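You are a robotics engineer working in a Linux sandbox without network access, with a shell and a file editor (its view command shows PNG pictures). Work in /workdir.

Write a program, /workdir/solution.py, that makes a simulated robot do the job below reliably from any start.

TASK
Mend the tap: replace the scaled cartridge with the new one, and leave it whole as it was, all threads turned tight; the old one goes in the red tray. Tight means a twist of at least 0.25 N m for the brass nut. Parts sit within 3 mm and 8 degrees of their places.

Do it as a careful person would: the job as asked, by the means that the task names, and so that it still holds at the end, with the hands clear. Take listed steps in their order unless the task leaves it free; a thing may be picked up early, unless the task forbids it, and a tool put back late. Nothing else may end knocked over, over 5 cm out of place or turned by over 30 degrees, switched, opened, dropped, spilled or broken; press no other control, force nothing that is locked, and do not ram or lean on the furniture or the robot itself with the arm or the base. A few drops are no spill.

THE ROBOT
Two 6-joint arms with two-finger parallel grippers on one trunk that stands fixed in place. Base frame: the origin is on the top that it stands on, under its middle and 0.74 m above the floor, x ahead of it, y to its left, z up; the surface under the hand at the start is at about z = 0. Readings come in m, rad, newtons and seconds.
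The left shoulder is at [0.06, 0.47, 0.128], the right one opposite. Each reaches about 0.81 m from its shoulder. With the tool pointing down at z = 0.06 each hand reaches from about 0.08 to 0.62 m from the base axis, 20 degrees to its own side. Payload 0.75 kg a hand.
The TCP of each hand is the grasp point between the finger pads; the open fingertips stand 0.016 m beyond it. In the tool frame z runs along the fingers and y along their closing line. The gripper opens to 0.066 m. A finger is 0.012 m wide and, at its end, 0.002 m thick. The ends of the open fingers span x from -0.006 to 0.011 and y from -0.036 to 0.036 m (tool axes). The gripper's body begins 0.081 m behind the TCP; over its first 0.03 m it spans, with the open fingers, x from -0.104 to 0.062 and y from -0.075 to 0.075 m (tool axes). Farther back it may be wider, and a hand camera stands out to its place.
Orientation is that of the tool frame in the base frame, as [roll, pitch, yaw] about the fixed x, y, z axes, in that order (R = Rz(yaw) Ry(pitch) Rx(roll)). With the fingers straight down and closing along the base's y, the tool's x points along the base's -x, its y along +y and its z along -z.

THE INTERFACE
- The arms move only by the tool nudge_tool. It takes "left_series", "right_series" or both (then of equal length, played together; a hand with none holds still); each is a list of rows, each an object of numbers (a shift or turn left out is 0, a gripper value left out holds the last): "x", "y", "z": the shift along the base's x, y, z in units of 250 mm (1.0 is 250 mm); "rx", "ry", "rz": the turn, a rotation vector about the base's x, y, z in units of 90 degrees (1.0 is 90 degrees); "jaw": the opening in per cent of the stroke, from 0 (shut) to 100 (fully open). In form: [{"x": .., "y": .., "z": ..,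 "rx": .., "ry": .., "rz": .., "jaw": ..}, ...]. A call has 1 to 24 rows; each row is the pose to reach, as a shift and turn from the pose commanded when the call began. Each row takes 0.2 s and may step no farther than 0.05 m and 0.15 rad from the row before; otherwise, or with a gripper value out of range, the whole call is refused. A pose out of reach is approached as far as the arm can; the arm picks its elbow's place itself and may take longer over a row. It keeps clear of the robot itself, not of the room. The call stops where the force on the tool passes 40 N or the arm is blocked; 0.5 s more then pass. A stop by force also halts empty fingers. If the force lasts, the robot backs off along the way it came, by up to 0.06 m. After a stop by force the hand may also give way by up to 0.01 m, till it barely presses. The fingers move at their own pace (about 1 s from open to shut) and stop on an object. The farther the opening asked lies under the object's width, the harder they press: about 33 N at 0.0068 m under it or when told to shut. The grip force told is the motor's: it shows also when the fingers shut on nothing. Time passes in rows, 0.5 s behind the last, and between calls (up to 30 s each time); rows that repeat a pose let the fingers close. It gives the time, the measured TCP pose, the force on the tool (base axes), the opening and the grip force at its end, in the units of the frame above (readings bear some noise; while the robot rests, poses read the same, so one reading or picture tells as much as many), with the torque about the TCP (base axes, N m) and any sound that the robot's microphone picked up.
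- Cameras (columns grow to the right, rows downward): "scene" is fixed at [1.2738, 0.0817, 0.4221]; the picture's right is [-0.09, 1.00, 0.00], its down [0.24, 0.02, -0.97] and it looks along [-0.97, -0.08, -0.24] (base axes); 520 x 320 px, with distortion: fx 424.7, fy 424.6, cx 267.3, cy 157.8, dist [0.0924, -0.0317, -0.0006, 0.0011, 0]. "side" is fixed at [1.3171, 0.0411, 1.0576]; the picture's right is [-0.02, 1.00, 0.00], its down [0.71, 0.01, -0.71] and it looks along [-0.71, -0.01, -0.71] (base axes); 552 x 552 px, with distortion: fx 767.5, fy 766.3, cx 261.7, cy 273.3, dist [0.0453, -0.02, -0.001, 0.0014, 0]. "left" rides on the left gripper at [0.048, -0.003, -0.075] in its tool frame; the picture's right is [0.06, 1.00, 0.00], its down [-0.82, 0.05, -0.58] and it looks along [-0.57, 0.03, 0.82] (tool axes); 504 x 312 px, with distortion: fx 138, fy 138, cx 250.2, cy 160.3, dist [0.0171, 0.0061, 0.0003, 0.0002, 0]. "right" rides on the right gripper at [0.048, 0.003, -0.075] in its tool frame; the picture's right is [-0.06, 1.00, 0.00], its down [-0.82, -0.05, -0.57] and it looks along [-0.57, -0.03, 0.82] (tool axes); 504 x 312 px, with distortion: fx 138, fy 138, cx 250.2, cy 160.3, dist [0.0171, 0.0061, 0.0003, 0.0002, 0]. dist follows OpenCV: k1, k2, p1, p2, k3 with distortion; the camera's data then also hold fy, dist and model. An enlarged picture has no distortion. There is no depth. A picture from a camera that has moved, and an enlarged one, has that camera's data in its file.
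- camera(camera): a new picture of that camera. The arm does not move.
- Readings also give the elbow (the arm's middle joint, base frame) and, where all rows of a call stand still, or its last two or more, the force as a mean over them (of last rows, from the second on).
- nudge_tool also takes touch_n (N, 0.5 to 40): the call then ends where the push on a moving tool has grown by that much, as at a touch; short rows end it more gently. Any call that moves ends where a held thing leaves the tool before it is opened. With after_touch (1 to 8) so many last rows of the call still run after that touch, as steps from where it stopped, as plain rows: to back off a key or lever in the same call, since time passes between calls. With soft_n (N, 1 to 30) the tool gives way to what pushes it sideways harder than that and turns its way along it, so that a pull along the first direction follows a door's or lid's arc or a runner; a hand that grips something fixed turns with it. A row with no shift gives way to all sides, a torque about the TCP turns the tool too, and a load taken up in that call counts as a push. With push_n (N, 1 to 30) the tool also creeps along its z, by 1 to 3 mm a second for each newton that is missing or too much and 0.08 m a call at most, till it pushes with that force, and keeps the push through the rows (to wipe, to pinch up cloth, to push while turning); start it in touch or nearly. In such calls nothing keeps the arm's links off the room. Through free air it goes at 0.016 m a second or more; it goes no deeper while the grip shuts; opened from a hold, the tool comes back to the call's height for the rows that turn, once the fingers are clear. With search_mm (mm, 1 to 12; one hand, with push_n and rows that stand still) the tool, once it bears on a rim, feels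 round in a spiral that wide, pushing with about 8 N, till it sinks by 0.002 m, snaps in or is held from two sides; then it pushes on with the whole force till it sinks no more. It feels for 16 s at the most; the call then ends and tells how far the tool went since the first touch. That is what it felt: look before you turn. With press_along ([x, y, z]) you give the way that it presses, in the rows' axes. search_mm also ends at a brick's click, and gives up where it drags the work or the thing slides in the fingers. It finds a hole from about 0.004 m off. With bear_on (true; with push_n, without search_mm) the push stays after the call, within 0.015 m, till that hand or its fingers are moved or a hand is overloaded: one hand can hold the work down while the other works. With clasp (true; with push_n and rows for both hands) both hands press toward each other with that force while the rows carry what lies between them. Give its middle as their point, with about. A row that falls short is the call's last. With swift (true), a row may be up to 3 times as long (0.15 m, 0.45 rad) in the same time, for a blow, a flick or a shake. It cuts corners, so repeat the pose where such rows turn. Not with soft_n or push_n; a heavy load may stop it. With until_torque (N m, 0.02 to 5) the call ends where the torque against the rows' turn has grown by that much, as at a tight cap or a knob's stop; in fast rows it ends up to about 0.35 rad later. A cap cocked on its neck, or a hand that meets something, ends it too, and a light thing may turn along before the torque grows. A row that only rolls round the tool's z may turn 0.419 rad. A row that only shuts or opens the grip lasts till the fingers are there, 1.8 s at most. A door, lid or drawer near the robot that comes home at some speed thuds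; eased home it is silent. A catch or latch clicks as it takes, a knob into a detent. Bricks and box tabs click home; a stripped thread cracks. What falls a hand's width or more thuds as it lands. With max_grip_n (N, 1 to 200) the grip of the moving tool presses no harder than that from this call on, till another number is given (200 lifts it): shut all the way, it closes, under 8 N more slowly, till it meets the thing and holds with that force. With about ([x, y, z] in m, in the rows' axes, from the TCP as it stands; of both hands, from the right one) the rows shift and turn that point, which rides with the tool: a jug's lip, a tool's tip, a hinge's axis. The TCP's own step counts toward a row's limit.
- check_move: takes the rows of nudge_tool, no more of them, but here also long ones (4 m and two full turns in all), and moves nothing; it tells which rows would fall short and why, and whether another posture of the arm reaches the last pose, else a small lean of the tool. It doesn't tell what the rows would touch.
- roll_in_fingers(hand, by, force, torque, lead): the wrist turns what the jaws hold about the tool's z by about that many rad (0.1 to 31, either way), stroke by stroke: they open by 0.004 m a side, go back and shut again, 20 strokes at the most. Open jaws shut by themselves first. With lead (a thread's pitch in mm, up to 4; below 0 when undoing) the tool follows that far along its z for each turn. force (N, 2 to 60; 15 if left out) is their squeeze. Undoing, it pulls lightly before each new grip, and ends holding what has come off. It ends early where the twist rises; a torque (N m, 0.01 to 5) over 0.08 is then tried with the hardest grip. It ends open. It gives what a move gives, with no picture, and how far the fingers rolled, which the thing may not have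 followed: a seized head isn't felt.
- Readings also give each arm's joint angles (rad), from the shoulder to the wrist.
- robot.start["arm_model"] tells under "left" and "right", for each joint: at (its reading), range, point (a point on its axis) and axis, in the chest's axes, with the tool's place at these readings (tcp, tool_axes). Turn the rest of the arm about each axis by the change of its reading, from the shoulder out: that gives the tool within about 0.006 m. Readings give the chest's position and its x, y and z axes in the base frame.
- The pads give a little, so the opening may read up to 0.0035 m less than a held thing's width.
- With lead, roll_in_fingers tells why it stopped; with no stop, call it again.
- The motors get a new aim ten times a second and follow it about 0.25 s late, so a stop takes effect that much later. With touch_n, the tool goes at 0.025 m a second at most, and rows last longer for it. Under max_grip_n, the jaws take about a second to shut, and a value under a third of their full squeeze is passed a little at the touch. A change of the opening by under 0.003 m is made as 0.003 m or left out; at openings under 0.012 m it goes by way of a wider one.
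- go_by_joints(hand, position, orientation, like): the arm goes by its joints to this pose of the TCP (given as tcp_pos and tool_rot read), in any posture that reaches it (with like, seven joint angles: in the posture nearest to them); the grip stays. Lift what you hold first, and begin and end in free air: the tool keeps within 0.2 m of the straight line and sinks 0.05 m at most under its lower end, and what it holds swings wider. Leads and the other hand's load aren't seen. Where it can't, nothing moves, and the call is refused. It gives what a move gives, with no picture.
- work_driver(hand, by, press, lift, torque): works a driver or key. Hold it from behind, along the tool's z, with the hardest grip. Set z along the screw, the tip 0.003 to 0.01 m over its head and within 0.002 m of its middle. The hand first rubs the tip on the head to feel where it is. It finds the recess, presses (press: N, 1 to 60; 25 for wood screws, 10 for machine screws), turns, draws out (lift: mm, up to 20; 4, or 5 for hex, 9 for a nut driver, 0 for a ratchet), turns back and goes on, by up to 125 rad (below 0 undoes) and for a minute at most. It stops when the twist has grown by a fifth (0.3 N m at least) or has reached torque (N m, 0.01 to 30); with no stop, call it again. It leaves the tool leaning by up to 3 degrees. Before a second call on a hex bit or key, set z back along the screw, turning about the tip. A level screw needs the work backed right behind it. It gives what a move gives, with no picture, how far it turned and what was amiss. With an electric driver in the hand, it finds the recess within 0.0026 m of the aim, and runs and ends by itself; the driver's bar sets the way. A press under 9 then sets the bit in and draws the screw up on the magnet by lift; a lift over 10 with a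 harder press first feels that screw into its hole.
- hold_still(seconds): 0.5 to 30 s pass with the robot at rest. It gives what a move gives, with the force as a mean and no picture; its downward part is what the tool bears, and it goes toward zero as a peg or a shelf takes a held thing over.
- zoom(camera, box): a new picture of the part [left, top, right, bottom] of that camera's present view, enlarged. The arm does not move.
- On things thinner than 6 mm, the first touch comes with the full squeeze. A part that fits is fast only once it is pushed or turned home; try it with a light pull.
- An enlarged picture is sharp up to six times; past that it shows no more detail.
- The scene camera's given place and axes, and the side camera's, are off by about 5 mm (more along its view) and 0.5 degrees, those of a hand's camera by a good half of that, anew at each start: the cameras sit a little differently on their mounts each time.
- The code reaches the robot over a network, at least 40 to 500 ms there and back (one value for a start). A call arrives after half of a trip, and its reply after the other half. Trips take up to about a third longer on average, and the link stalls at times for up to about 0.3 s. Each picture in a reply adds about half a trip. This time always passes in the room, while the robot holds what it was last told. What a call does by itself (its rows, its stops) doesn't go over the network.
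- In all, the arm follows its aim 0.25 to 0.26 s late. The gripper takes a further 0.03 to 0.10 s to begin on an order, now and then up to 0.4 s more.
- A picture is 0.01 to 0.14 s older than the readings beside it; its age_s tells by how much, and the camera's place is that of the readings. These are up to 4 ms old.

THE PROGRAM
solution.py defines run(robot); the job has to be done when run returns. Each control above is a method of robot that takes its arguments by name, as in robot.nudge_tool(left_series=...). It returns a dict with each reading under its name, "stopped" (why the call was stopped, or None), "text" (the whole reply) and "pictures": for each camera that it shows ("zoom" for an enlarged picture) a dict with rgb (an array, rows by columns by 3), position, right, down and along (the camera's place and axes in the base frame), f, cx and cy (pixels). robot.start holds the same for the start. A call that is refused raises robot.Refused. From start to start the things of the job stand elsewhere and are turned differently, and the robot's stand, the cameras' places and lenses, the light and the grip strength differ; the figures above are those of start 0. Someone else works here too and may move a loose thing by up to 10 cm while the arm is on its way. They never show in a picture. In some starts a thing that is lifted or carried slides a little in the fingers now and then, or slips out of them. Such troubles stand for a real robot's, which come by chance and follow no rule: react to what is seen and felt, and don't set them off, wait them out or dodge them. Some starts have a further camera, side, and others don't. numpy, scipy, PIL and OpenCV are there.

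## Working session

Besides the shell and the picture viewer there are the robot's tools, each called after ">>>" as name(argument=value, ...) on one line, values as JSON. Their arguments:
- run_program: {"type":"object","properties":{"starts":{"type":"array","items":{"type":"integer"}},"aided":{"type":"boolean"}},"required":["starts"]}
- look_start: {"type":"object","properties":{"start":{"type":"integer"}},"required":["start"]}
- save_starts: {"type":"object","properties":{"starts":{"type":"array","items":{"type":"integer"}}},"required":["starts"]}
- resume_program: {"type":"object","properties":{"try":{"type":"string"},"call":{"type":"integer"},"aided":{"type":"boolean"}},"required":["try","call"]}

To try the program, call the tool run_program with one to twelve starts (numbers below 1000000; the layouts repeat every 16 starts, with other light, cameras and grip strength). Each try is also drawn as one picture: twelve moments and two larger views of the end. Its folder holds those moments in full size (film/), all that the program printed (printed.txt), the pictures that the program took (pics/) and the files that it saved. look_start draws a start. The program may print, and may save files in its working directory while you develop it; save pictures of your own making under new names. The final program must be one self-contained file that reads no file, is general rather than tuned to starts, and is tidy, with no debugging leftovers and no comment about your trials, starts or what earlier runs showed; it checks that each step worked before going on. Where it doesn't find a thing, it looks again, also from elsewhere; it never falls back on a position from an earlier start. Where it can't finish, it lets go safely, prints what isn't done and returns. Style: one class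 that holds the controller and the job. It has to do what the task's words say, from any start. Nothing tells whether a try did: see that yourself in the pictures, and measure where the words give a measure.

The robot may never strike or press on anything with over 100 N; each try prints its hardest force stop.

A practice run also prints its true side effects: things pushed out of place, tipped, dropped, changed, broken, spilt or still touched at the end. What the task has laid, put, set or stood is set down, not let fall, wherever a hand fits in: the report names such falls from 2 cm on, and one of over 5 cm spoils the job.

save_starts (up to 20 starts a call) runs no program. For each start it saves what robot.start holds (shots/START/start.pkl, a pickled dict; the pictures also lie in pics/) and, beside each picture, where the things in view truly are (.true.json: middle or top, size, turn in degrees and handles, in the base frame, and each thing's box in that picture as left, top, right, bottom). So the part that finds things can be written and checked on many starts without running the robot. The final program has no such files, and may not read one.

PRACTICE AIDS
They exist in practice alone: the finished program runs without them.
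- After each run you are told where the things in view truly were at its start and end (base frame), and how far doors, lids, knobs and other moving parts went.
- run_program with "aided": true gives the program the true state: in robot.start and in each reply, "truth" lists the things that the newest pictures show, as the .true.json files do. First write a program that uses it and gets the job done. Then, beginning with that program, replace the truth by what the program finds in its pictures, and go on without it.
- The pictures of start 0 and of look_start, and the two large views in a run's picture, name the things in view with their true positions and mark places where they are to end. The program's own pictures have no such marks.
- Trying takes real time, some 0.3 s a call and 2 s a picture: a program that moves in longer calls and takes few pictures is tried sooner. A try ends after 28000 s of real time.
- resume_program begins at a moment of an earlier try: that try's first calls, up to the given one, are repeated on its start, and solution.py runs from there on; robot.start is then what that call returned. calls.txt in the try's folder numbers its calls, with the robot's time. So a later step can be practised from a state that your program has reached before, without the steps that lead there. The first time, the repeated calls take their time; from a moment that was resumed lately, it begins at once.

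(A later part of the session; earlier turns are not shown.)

```bash
cd /workdir; ls; ls dev src runs | head -120; wc -l src/*.py; cat build.sh; cat src/1_head.py
```

```text
build.sh
dev
grid.py
mont.py
pics
runs
shots
solution.py
src
src_v1
start0
v
vw.py
dev:
__pycache__
base.py
c1.py
c2.py
c3.py
c4.py
c5.py
c6.py
c7.py
cal.py
core.py
d1.py
d2.py
d3.py
d4.py
d5.py
d6.py
d7.py
d8.py
drop.py
dropfit.pkl
edge.py
geo.py
h2.py
harness.py
ov.py
s1.py
s2.py
s3.py
s4.py
s5.py
s6.py
s7.py
s8.py
t1.py
t2.py
t3.py
t4.py
t5.py
t6.py
t7.py
tap.py
tap_v1.py

runs:
002_start0
004_start0
005_start0
005_start5
006_start0
007_start0
008_start21
008_start5
008_start6
009_start0
010_start0
011_start0
012_start0
013_start0
013_start5
014_start0
014_start1
014_start2
015_start0
016_start0
017_start0
018_start0
019_start0
020_start0
021_start0
022_start0
023_start0
024_start0
025_start0
026_start1
027_start0
027_start5
028_start1
028_start14
028_start2
028_start3
028_start6
028_start9
029_start10
029_start11
029_start12
029_start13
029_start17
029_start23
029_start4
029_start8
030_start32
030_start34
030_start35
030_start36
030_start37
030_start38
030_start42
030_start45

src:
1_head.py
2_vision.py
3_arm.py
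4_plan.py
5_see.py
6_job.py
  199 src/1_head.py
  293 src/2_vision.py
  253 src/3_arm.py
  153 src/4_plan.py
  233 src/5_see.py
  387 src/6_job.py
 1518 total
#!/bin/bash
cd /workdir/src && cat 1_head.py 2_vision.py 3_arm.py 4_plan.py 5_see.py 6_job.py > ../dev/tap.py && python3 -c "import sys; sys.path.insert(0,'/workdir/dev'); import tap" && wc -l ../dev/tap.py
"""Mend the tap: lever, dome and nut off, scaled cartridge to the tray, new one in, all back on."""
from collections import namedtuple
from contextlib import suppress

import cv2
import numpy as np
from scipy.ndimage import gaussian_filter1d
from scipy.spatial.transform import Rotation

UP = np.array([0.0, 0.0, 1.0])
TURN = 2 * np.pi

# ---- The things of the job (m). The tap's frame is on its axis, with x along the spout. ----

# Length, width, foot, top, edge radius, step between the points at which an edge is measured.
BOXES = {"mat": (0.5, 0.22, 0.0, 0.008, 0.001, 0.008),
         "plate": (0.14, 0.11, 0.008, 0.024, 0.0015, 0.004),
         "tray": (0.095, 0.1155, 0.008, 0.028, 0.0015, 0.005)}
MAT_TOP, TRAY_FLOOR, PLATE_TOP, NECK_TOP, STEM_TOP = 0.008, 0.012, 0.024, 0.1, 0.136
THREAD_START, THREAD_TURNS, HUB_TOP = 0.096, 2.6, 0.025
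# The leaflet's face leans back from its front edge, which its x runs along, onto a prop.
LEAFLET_WIDTH, LEAFLET_SLOPE, LEAFLET_PROP = 0.42, np.array([0, 0.152, 0.265]), np.array([0, -0.041, 0.265])

# A solid is a box with rounded upright edges: middle x and y, half x and y, radius, foot, top.
TAP_SOLIDS = [(0, 0, 0.07, 0.055, 0, 0, PLATE_TOP), (0, 0, 0, 0, 0.029, 0, 0.088), (0, 0, 0, 0, 0.0215, 0, NECK_TOP),
              (0.048, 0, 0.028, 0.016, 0, 0.043, 0.069), (0.1, 0, 0.026, 0.016, 0, 0.05, 0.078)]
TRAY_SOLIDS = [(side * x, side * y, 0.0475 - x, 0.058 - y, 0, 0, 0.028) for x, y in ((0.045, 0), (0, 0.0555)) for side in (-1, 1)]

# A part's frame is at the middle of its foot. grip: where the pads take it; width: what the jaws
# then read; seat: its height on the tap; entry: what it must clear there; period: its symmetry.
Part = namedtuple("Part", "radius height grip width seat entry period solids")
CARTRIDGE = Part(0.0175, 0.062, 0.0535, 0.0077, 0.074, NECK_TOP, TURN / 4,
                 [(0, 0, 0, 0, 0.0175, 0, 0.035), (0, 0, 0, 0, 0.012, 0.035, 0.042), (0, 0, 0.0045, 0.0045, 0, 0.042, 0.062)])
PARTS = {"lever": Part(0.023, 0.035, 0.013, 0.0453, 0.122, STEM_TOP, TURN,
                       [(0, 0, 0, 0, 0.023, 0, 0.025), (0.04, 0, 0.02, 0.01, 0, 0.018, 0.03), (0.078, 0, 0.017, 0.01, 0, 0.024, 0.035)]),
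         "dome": Part(0.028, 0.032, 0.016, 0.0552, 0.088, STEM_TOP, 0, [(0, 0, 0, 0, 0.028, 0, 0.032)]),
         "nut": Part(0.025, 0.02, 0.0115, 0.0487, 0.092, STEM_TOP, 0, [(0, 0, 0, 0, 0.025, 0, 0.02)]),
         "old cartridge": CARTRIDGE, "new cartridge": CARTRIDGE}
UPRIGHT, LYING = "upright", "lying"
# How far the hand may lean (rad) when it carries a part to or from the tap.
STEEPEST = {"lever": 0, "dome": 0.3, "nut": 0.3, "old cartridge": 0.3, "new cartridge": 0.45}
TIGHT = 0.4  # N m
SURE = 0.35  # the likeness from which a thing counts as seen

# ---- The robot ----

JAW, PAD, WRIST, UPPER_ARM, FOREARM = 0.066, 0.008, 0.2, 0.306, 0.3
ROLL_LIMIT = 2.85
# The corners of a finger as the hand's camera sees it; y counts from its pad.
FINGER = np.array([[0.008, -0.001, 0.017], [0.008, 0.004, 0.017], [0.014, 0.02, -0.03], [0.018, 0.045, -0.06],
                   [-0.06, 0.07, -0.1], [-0.06, -0.001, -0.1], [-0.008, -0.001, 0.017]])
STIFFNESS = np.array([43, 265, 227, 10, 37, 10.0])
# How far the command leads each joint (rad) while it goes back and while it goes on.
SLACK = np.array([[-2.4, 0, -13, -2, -3, -4.5], [1.5, -3, 0.5, 2, 4, 4]]) / 1000
SLACK_PER_M = np.array([[0, -94, 0, 0, 0, 0], [0] * 6]) / 1000

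# The state of the Kalman filter, as spreads at the start: joint offsets, errors of the cameras'
# mounts, places (x, y, yaw) of the boxes, and what is left over in a single picture.
SPREADS = {"left": [0.03, 0.02, 0.03, 0.06, 0.05, 0.02], "right": [0.03, 0.02, 0.03, 0.06, 0.05, 0.02],
           "left eye": [0.002] * 3 + [0.005] * 3, "right eye": [0.002] * 3 + [0.005] * 3,
           "scene": [0.005, 0.005, 0.01] + [0.008] * 3, "side": [0.005, 0.005, 0.01] + [0.008] * 3,
           "mat": [0.004, 0.004, 0.02], "plate": [0.004, 0.004, 0.02], "tray": [0.008, 0.008, 0.05],
           "jitter": [0.0004] * 3 + [0.001] * 3}
ENDS = np.cumsum([len(spread) for spread in SPREADS.values()])
AT = {name: slice(end - len(spread), end) for (name, spread), end in zip(SPREADS.items(), ENDS)}
STATES = ENDS[-1]


class Retry(Exception):
    """A step went amiss and may be begun again."""


class GiveUp(Exception):
    """The job can't be finished."""


# ---- Geometry. Poses are 4 x 4 matrices; most helpers also take stacks of them. ----

def length(v):
    return np.linalg.norm(v, axis=-1)


def unit(v):
    return v / np.maximum(length(v), 1e-12)[..., None]


def dot(a, b):
    return (a * b).sum(-1)


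def vector(*parts):
    return np.stack(np.broadcast_arrays(*parts), -1).astype(float)


def rot(v):
    v = np.asarray(v, float)
    if v.ndim == 1:
        return cv2.Rodrigues(v)[0]
    return Rotation.from_rotvec(v.reshape(-1, 3)).as_matrix().reshape(v.shape + (3,))


def pose(R=np.eye(3), p=(0, 0, 0)):
    T = np.zeros(np.broadcast_shapes(R.shape[:-2], np.shape(p)[:-1]) + (4, 4))
    T[..., :3, :3], T[..., :3, 3], T[..., 3, 3] = R, p, 1
    return T


def inv(T):
    R = np.swapaxes(T[..., :3, :3], -1, -2)
    return pose(R, -dot(R, T[..., None, :3, 3]))


def put(T, P):
    P = np.asarray(P, float)
    return P @ np.swapaxes(T[..., :3, :3], -1, -2) + (T[..., :3, 3] if P.ndim == 1 else T[..., None, :3, 3])


def flat(x, y, yaw, z=0.0):
    return pose(rot(vector(0, 0, yaw)), vector(x, y, z))


def yaw_of(T):
    return np.arctan2(T[..., 1, 0], T[..., 0, 0])


def nudged(T, x):
    """T shifted by x[:3] and turned about its own origin by x[3:], both in the base's axes."""
    return pose(rot(x[..., 3:]) @ T[..., :3, :3], T[..., :3, 3] + x[..., :3])


def lifted(T, by):
    return pose(p=vector(0, 0, by)) @ T


def gap(A, B):
    """The nudge that takes A to B."""
    return np.r_[B[:3, 3] - A[:3, 3], Rotation.from_matrix(B[:3, :3] @ A[:3, :3].T).as_rotvec()]


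def down(p, heading, lean=0.0):
    """The tool with its pads' middle at p, its fingers down and leaning toward the heading."""
    R = rot(vector(0, 0, heading)) @ rot(vector(0, -lean, 0)) @ np.diag([-1.0, 1.0, -1.0])
    return pose(R, p - PAD * R[..., 2])


def rigid(axes, p):
    u, _, vt = np.linalg.svd(np.array(axes, float).T)
    return pose(u @ vt, p)


def twists(T):
    """Shifts along and turns about the axes of T, as columns (shift at the origin, turn)."""
    R, p = T[:3, :3], T[:3, 3]
    return np.block([[R, np.cross(p, R.T).T], [np.zeros((3, 3)), R]])


def around(n):
    return np.arange(n) * TURN / n


def grid(*axes):
    return np.stack(np.meshgrid(*axes, indexing="ij"), -1).reshape(-1, len(axes)).astype(float)


def circle(r, z, n=24):
    return vector(r * np.cos(around(n)), r * np.sin(around(n)), z)


def outline(solid):
    """Points on the rims of a solid."""
    x, y, half_x, half_y, r, foot, top = solid
    if r:
        return np.vstack([circle(r, foot, 12), circle(r, top, 12), vector(0, 0, [foot, top])])
    return grid(np.linspace(x - half_x, x + half_x, 3), [y - half_y, y + half_y], [foot, top])


def distance(solid, P, overhang=False):
    """How far the points are outside a solid; what lies under it counts as inside, unless it may overhang."""
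    x, y, half_x, half_y, r, foot, top = solid
    a, b = np.abs(P[..., 0] - x) - half_x, np.abs(P[..., 1] - y) - half_y
    side = np.hypot(a.clip(0), b.clip(0)) + np.maximum(a, b).clip(None, 0) - r
    end = np.maximum(foot - P[..., 2], P[..., 2] - top) if overhang else P[..., 2] - top
    return np.hypot(side.clip(0), end.clip(0)) + np.maximum(side, end).clip(None, 0)


def attitude_pose(part, attitude):
    """A part's pose over the floor under it. Lying, its top points along x."""
    if attitude == UPRIGHT:
        return np.eye(4)
    return pose(rot([0, np.pi / 2, 0]), [-min(part.height / 2, 0.02), 0, part.radius])


def hand_points(opening):
    """Points on the outside of the fingers, the gripper's body and the wrist, in the tool frame."""
    fingers = [grid([-0.007 - 0.18 * up, 0.007 + 0.18 * up], side * (opening / 2 + np.array([0, 0.003 + 0.55 * up])),
                    [0.016 - up]) for side in (-1, 1) for up in (0, 0.015, 0.03, 0.048, 0.066)]
    rail = grid([-0.03, 0, 0.03], np.linspace(-0.075, 0.075, 7), [-0.081])
    cameras = grid([-0.104, -0.08, -0.055, 0.062], [-0.028, 0, 0.028], [-0.078])
    return np.vstack(fingers + [rail, cameras, grid([-0.104, 0.062], [-0.028, 0.028], [-0.13]), circle(0.045, -WRIST, 8)])
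```

```bash
cd /workdir; cat src/2_vision.py
```

```text
# ---- Pictures: dicts with rgb, the camera's pose T, its lens and what has been worked out. ----

def project(pic, P):
    return through_lens(pic, put(inv(pic["T"]), P))


def through_lens(pic, Q):
    z = np.maximum(Q[..., 2], 1e-4)
    x, y = Q[..., 0] / z, Q[..., 1] / z
    if pic["dist"].any():
        k1, k2, p1, p2, k3 = pic["dist"]
        r = np.minimum(x * x + y * y, pic["field"])
        g = 1 + r * (k1 + r * (k2 + r * k3))
        x, y = x * g + 2 * p1 * x * y + p2 * (r + 2 * x * x), y * g + p1 * (r + 2 * y * y) + 2 * p2 * x * y
    return np.stack([x, y], -1) * pic["f"] + pic["c"]


def on_level(pic, uv, z):
    """Where the rays through these pixels meet the height z."""
    seen = (np.asarray(uv, float) - pic["c"]) / pic["f"]
    xy = cv2.undistortPoints(seen.reshape(-1, 1, 2), np.eye(3), pic["dist"]).reshape(-1, 2)
    way, eye = vector(*xy.T, 1) @ pic["T"][:3, :3].T, pic["T"][:3, 3]
    return eye + way * ((z - eye[2]) / way[:, 2].clip(None, -1e-3))[:, None]


def sample(image, uv, how=cv2.INTER_LINEAR):
    uv = uv.astype(np.float32)
    return cv2.remap(image, uv[..., 0], uv[..., 1], how, borderMode=cv2.BORDER_REPLICATE)


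def inside(pic, uv, margin=1):
    return ((uv > margin) & (uv < np.array(pic["rgb"].shape[1::-1]) - 1 - margin)).all(-1)


def paint(mask, pic, P):
    """Marks the hull of the points in the mask."""
    P = P[put(inv(pic["T"]), P)[:, 2] > 0.002]
    if len(P) > 2:
        cv2.fillConvexPoly(mask, cv2.convexHull(project(pic, P).clip(-3000, 3000).round().astype(np.int32)), 1)


def blueness(logs):
    return logs[..., 2] - logs[..., 0]


def redness(logs):
    return logs[..., 0] - logs[..., 1]


def ramp(value, none, full):
    return ((value - none) / (full - none)).clip(0, 1)


# ---- The edges of the mat, the tap's plate and the tray tell the cameras where they are. ----

def box_edges(name, eye):
    """Points on a box's outline as seen from the eye: place, direction, outward, radius, side."""
    long, wide, foot, top, r, step = BOXES[name]
    rows = []
    for side, out in enumerate(circle(1, 0, 4)):
        half, run = (wide / 2, long) if side % 2 else (long / 2, wide)
        along = np.cross(UP, out)
        z = foot + r if eye @ out > half else top - r
        for s in np.linspace(0.01 - run / 2, run / 2 - 0.01, int(run / step)):
            rows.append(np.r_[out * (half - r) + along * s + z * UP, along, out, r, side])
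    return np.array(rows)


def limb(E, T, eye):
    """Where the view grazes the rounded edges E of a box at T; their directions; outward."""
    P, along, out = put(T, E[:, :3]), E[:, 3:6] @ T[:3, :3].T, E[:, 6:9] @ T[:3, :3].T
    across = unit(np.cross(along, P - eye))
    across *= np.where(dot(across, out) < 0, -1, 1)[:, None]
    return P + across * E[:, 9:10], along, across


def edge_score(name, a, b):
    """How much the log colours a inside and b outside look like that box's edge."""
    brighter = (b - a).mean(-1)
    if name == "mat":
        return np.minimum(blueness(a - b) - 0.2, brighter) * (redness(b) < 0.3) * (blueness(a) > 0.25)
    if name == "plate":
        return (blueness(b - a) - 0.12) * (redness(a) < 0.15) * (brighter > -0.3) * (blueness(b) > 0.3)
    return (redness(a - b) - 0.3) * (redness(a) > 0.3)


def find_edges(pic, name, T, reach, mask):
    """Seeks the box's outline within reach pixels: the points found, their pixels and normals,
    and how many were in view."""
    E = box_edges(name, put(inv(T), pic["T"][:3, 3]))
    P, along, across = limb(E, T, pic["T"][:3, 3])
    at = project(pic, P)
    along = unit(project(pic, P + 1e-4 * along) - at)
    normal = along[:, ::-1] * [1, -1]
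    normal *= np.sign(dot(normal, project(pic, P + 1e-4 * across) - at))[:, None]
    s = np.arange(-reach - 4, reach + 4.01, 0.5)
    uv = at[:, None] + s[:, None] * normal[:, None]
    colour = sum(sample(pic["rgb"], uv + k * along[:, None]) for k in (-1, 0, 1)) / 3
    free = inside(pic, uv) & (put(inv(pic["T"]), P)[:, 2:] > 0.01) & (sample(mask, uv, cv2.INTER_NEAREST) == 0)
    free = free & np.roll(free, 5, 1) & np.roll(free, -5, 1) & (np.abs(s) <= reach)
    logs = gaussian_filter1d(np.log(colour + 12), 1.2, axis=1)
    score = edge_score(name, np.roll(logs, 5, 1), np.roll(logs, -5, 1)) * free * (1 - 0.5 * (s / reach) ** 2).clip(0)
    i, j = np.arange(len(E)), score.argmax(1)
    found = score[i, j] > 0.05
    j = j.clip(8, len(s) - 9)
    near = colour[i[:, None], j[:, None] + np.arange(-8, 9)]
    change = np.array([-1.0, 0, 1]) if name == "plate" else (near[:, -3:].mean(1) - near[:, :3].mean(1))[:, None]
    slope = gaussian_filter1d(dot(near, change), 1.3, axis=1, order=1, mode="nearest")
    k = slope[:, 1:-1].argmax(1) + 1
    before, peak, after = slope[i, k - 1], slope[i, k], slope[i, k + 1]
    fine = (0.5 * (before - after) / np.minimum(before - 2 * peak + after, -1e-9)).clip(-1, 1)
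    at = at + (s[j] + 0.5 * (k - 8 + fine))[:, None] * normal
    return E[found], at[found], normal[found], int(free[:, len(s) // 2].sum())


def edge_errors(pic, T, E, at, normal):
    """How far the outline lies from the edges found (pixels), and how that changes as the box moves."""
    P = limb(E, T, pic["T"][:3, 3])[0]
    expected = project(pic, P)
    rate = np.stack([dot(project(pic, P + 1e-5 * way) - expected, normal) / 1e-5 for way in np.eye(3)], 1)
    return dot(expected - at, normal), np.hstack([rate, np.cross(P, rate)])


# ---- Things are found by their looks: points on their edges and on their coloured faces. ----

EDGE, SKEW, BLUE, VIVID, RED, BRASS, DARK, PALE = range(8)


def layers(pic, blur):
    """Per pixel: the direction of an edge (as a doubled angle) and how far it is of each colour."""
    if "layers" not in pic:
        logs = cv2.GaussianBlur(np.log(pic["rgb"] + 20), (0, 0), 0.8)
        dy, dx = np.gradient(logs, axis=(0, 1))
        xx, yy, xy = (cv2.GaussianBlur(dot(a, b), (0, 0), 0.7) for a, b in ((dx, dx), (dy, dy), (dx, dy)))
        strength = xx + yy + 0.04 ** 2
        blue, red, light = blueness(logs), redness(logs), logs.mean(-1)
        pic["layers"] = {0: np.stack([
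            (xx - yy) / strength, 2 * xy / strength, ramp(blue, 0.25, 0.5), ramp(logs[..., 2] - logs[..., 1], 0.28, 0.42),
            ramp(red, 0.3, 0.6), ramp(-blue, 0.2, 0.5) * ramp(red, 0.55, 0.35), ramp(light, 4.1, 3.7),
            ramp(light, 4.3, 4.8) * ramp(np.abs(blue), 0.45, 0.25)], -1).astype(np.float32)}
    if blur not in pic["layers"]:
        pic["layers"][blur] = cv2.GaussianBlur(pic["layers"][0], (0, 0), blur)
    return pic["layers"][blur]


def marks(P, layer, weight, along=UP, faces=(UP, UP), cone=0.0):
    """Rows of a look: place, direction, two faces of which one must face the eye within a cone (its
    cosine), layer and weight (below 0: anything but that colour)."""
    columns = [np.broadcast_to(v, P.shape) for v in (P, along, *faces)]
    return np.hstack(columns + [np.tile([cone, layer, weight / len(P)], (len(P), 1))])


def slanted(slope, n):
    """Directions all round, rising by that angle."""
    return circle(np.cos(slope), np.sin(slope), n)


def rim(r, z, weight, slopes=(0, 1.57), cone=0.0, n=24):
    """A round edge between two faces whose normals rise by these angles."""
    return marks(circle(r, z, n), EDGE, weight, np.cross(UP, circle(1, 0, n)), [slanted(a, n) for a in slopes], cone)


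def curve(profile, weight, n=32):
    """A smooth round face (r, z, slope), which shows as an edge where the view grazes it; it has no direction."""
    return np.vstack([marks(circle(r, z, n), EDGE, 8 * weight / len(profile), 0, [slanted(a, n)] * 2) for r, z, a in profile])


def wall(r, foot, top, weight):
    return curve([(r, z, 0) for z in np.linspace(foot, top, 4)], weight)


def ridge(a, b, weight, faces=(UP, UP), n=6):
    return marks(np.linspace(a, b, n), EDGE, weight, unit(np.subtract(b, a)), faces)


def bar(T, half, weight, n):
    """The long edges of a box at T, and those of its far end."""
    x, y, z = T[:3, :3].T * np.array(half)[:, None]
    rows = []
    for a, b in ((y, z), (z, -y), (-y, -z), (-z, y)):
        rows += [ridge(T[:3, 3] + a + b - 0.8 * x, T[:3, 3] + a + b + 0.8 * x, weight, unit(np.array([a, b])), n),
                 ridge(T[:3, 3] + x + a - 0.6 * b, T[:3, 3] + x + a + 0.6 * b, weight * length(b) / half[0], unit(np.array([a, x])), 3)]
    return np.vstack(rows)


def face(layer, r, z, weight, slope=1.57, n=12):
    return marks(circle(r, z, n), layer, weight, faces=[slanted(slope, n)] * 2, cone=0.15)


def cartridge_look(body):
    return [rim(0.0119, 0.0412, 1), rim(0.012, 0.0345, 0.6, (0.6, 0.6), 0.5), rim(0.017, 0.0346, 1),
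            rim(0.0172, 0.0046, 0.5, (0, -1.57)), rim(0.0174, 0.0076, 0.4, (0, 0)), rim(0.0174, 0.0112, 0.4, (0, 0)),
            wall(0.0175, 0.013, 0.032, 0.6), bar(pose(rot([0, -TURN / 4, 0]), 0.0523 * UP), [0.009, 0.0045, 0.0045], 0.2, 4),
            face(body, 0.015, 0.035, 0.4), face(body, 0.0175, 0.022, 1.5, 0)]


def on_leaflet(*spots):
    """Points given by how far they lie along the leaflet (m) and up it (0 to 1)."""
    return np.array([[x + 0.004, -0.003, 0] + up * LEAFLET_SLOPE for x, up in spots])


LOOKS = {name: np.vstack(rows) for name, rows in {
    "work place": [marks(grid([-0.22, -0.1, 0.1, 0.16, 0.25], [-0.1, -0.07, 0.09], [MAT_TOP]), BLUE, 1),
                   marks(grid(np.linspace(-0.22, 0.25, 8), [-0.135, 0.125], [0]), BLUE, -0.7),
                   marks(grid([-0.255, 0.285], [-0.09, 0, 0.08], [0]), BLUE, -0.4),
                   marks(grid([-0.21, -0.175, -0.14], [-0.02, 0.025, 0.07], [0.025]), RED, 1),
                   marks(grid([-0.055, 0.055], [-0.04, 0.04], [PLATE_TOP]), BLUE, -0.3)],
    "tray": [marks(grid([-0.04, 0, 0.04], [-0.05, 0, 0.05], [0.025]), RED, 1),
             marks(grid([-0.058, 0.058], [-0.05, 0, 0.05], [0.025]), RED, -0.3),
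             marks(grid([-0.04, 0, 0.04], [-0.068, 0.068], [0.025]), RED, -0.3)],
    "leaflet": [marks(on_leaflet(*grid([0.062, 0.074], [0.14, 0.23, 0.32]), *grid([0.1, 0.14], [0.13, 0.33]), (-0.076, 0.17),
                                 (-0.04, 0.1), (-0.02, 0.085), (-0.06, 0.2), (-0.18, 0.615), (-0.15, 0.575)), DARK, 1),
                marks(on_leaflet(*grid(np.linspace(-0.13, 0.19, 6), [0.03, 0.95]), *grid([0.04, -0.09], [0.25, 0.33]),
                                 (0.17, 0.12), (0.17, 0.34), (-0.13, 0.72), (0.1, 0.7), (0, 0.7)), PALE, 1),
                marks(on_leaflet((0.034, 0.71), (0.05, 0.68), (0.067, 0.71)), BRASS, 0.3),
                ridge(*on_leaflet((0.054, 0.13), (0.054, 0.33)), 0.2), ridge(*on_leaflet((-0.2, 1), (0.2, 1)), 0.2),
                ridge(*on_leaflet((0.06, 0.11), (0.145, 0.11)), 0.2), ridge(*on_leaflet((0.06, 0.352), (0.145, 0.352)), 0.2)],
    "lever": [rim(0.0197, 0.025, 0.9, (0.6, 1.57)), rim(0.0228, 0.0205, 0.4, (0, 0.6)), wall(0.023, 0.002, 0.018, 0.4),
              rim(0.0227, 0.0005, 0.9, (0, -1.57)), rim(0.009, 0, 0.6, (-1.57, -1.57), 0.2),
              bar(pose(rot([0, -0.14, 0]), [0.059, 0, 0.0265]), [0.036, 0.0099, 0.003], 0.5, 10),
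              marks(np.array([[0.009, 0.006, 0.025]]), RED, 0.1, cone=0.2)],
    "dome": [rim(0.014, 0.032, 1, (1.57, 1.57), 0.1), rim(0.028, 0.024, 0.7, (0, 0.3)), wall(0.028, 0.002, 0.022, 0.5),
             curve([(0.02 + 0.008 * np.cos(a), 0.023 + 0.008 * np.sin(a), a) for a in (0.25, 0.55, 0.85, 1.15)], 0.6),
             rim(0.028, 0, 1, (0, -1.57)), rim(0.0265, 0, 0.6, (-1.57, -1.57), 0.2),
             rim(0.0138, 0.0288, 0.7, (-1.83, -1.83), 0.78)],
    "nut": [rim(0.0127, 0.02, 1, (1.57, 1.57), 0.1), rim(0.024, 0.02, 1), wall(0.025, 0.003, 0.017, 0.4), rim(0.0247, 0, 1, (0, -1.57)),
            rim(0.0222, 0, 0.6, (-1.57, -1.57), 0.2), rim(0.0127, 0.0165, 0.8, (-1.9, -1.9), 0.68),
            face(BRASS, 0.018, 0.02, 0.6), face(BRASS, 0.023, 0, 0.6, -1.57), face(BRASS, 0.025, 0.01, 0.5, 0)],
    "old cartridge": cartridge_look(BRASS),
    "new cartridge": cartridge_look(VIVID) + [face(PALE, 0.009, 0.042, 0.4), face(RED, 0.0177, 0.009, 0.5, 0)],
}.items()}


def visible(look, eyes):
    """How much each mark of a look counts for eyes at these places in its frame."""
    P = look[:, :3]
    far = np.sqrt(dot(eyes, eyes)[:, None] - 2 * eyes @ P.T + dot(P, P))
    facing = np.maximum(*[eyes @ n.T - dot(n, P) for n in (look[:, 6:9], look[:, 9:12])]) / far
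    smooth = ~look[:, 3:6].any(1)
    return np.where(smooth, 1.6 - 10 * np.abs(facing), 8 * (facing - look[:, 12])).clip(0, 1) * np.abs(look[:, 14])


def likeness(pic, look, poses, blur=0):
    """How well the picture shows a thing of that look at each pose: 0 for chance, 1 at best."""
    if len(poses) > 600:
        return np.concatenate([likeness(pic, look, part, blur) for part in np.array_split(poses, len(poses) // 500 + 1)])
    look, T = look.astype(np.float32), (inv(pic["T"]) @ poses).astype(np.float32)
    weights = visible(look, -dot(np.swapaxes(T[:, :3, :3], 1, 2), T[:, None, :3, 3]))
    i, j = np.nonzero(weights)
    smooth, layer = ~look[:, 3:6].any(1), look[j, 13].astype(int)
    Q = (T[:, :3, :3] @ look[:, :3].T + T[:, :3, 3:])[i, :, j]
    A = (T[:, :3, :3] @ np.where(smooth[:, None], look[:, 6:9], look[:, 3:6]).T)[i, :, j]
    nx, ny = np.where(smooth[j], A.T[:2], np.cross(Q, A).T[:2])
    uv = through_lens(pic, Q)
    seen = inside(pic, uv)
    u, v = (uv + 0.5).astype(int).T * seen
    weight, maps = weights[i, j] * seen * (pic["mask"][v, u] == 0), layers(pic, blur)
    value = maps[v, u, layer]
    value = np.where(layer == EDGE, (value * (nx * nx - ny * ny) + maps[v, u, SKEW] * 2 * nx * ny) / (nx * nx + ny * ny + 1e-12), value)
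    value = np.where(look[j, 14] < 0, 1 - value, value)
    total, shown = (np.bincount(i, w, len(poses)) for w in (weight * value, weight))
    return total / np.maximum(shown, 0.8 * weights.sum(1) + 1e-9)


def rating(pics, look, poses, within):
    """The likeness over several pictures, blurred so that a pose may be off by about so much."""
    far = [np.median(length(poses[:, :3, 3] - pic["T"][:3, 3])) for pic in pics]
    return np.mean([likeness(pic, look, poses, round(min(0.5 * within * pic["f"][0] / d, 8)))
                    for pic, d in zip(pics, far)], 0)


def polish(pics, look, place, x, spread, doubt=0.0):
    """Improves x, which place() makes a pose of, from a spread around it; doubt is what going as
    far as that spread costs. Gives the likeness and x."""
    random, first, cov = np.random.default_rng(0), x, np.diag(spread) ** 2
    for _ in range(9):
        tried = random.multivariate_normal(x, cov, 160)
        score = rating(pics, look, place(tried), np.sqrt(cov[0, 0])) - doubt * length((tried - first) / np.maximum(spread, 1e-9)) ** 2
        best = tried[np.argsort(-score)[:16]]
        cov = 0.15 * cov + 0.85 * (best - x).T @ (best - x) / len(best)
        x = best.mean(0)
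    return rating(pics, look, place(x[None]), 0)[0], x


def shortlist(pics, look, place, seeds, step, apart, count):
    """The best few of the seeds (x, y, yaw), which lie a step from each other, no two closer than apart."""
    score, best = rating(pics, look, place(seeds), step), []
    for _ in range(count):
        best.append(seeds[score.argmax()])
        score[(length(seeds[:, :2] - best[-1][:2]) < apart) & (np.cos(seeds[:, 2] - best[-1][2]) > 1 - 100 * apart)] = -1
    return best
```

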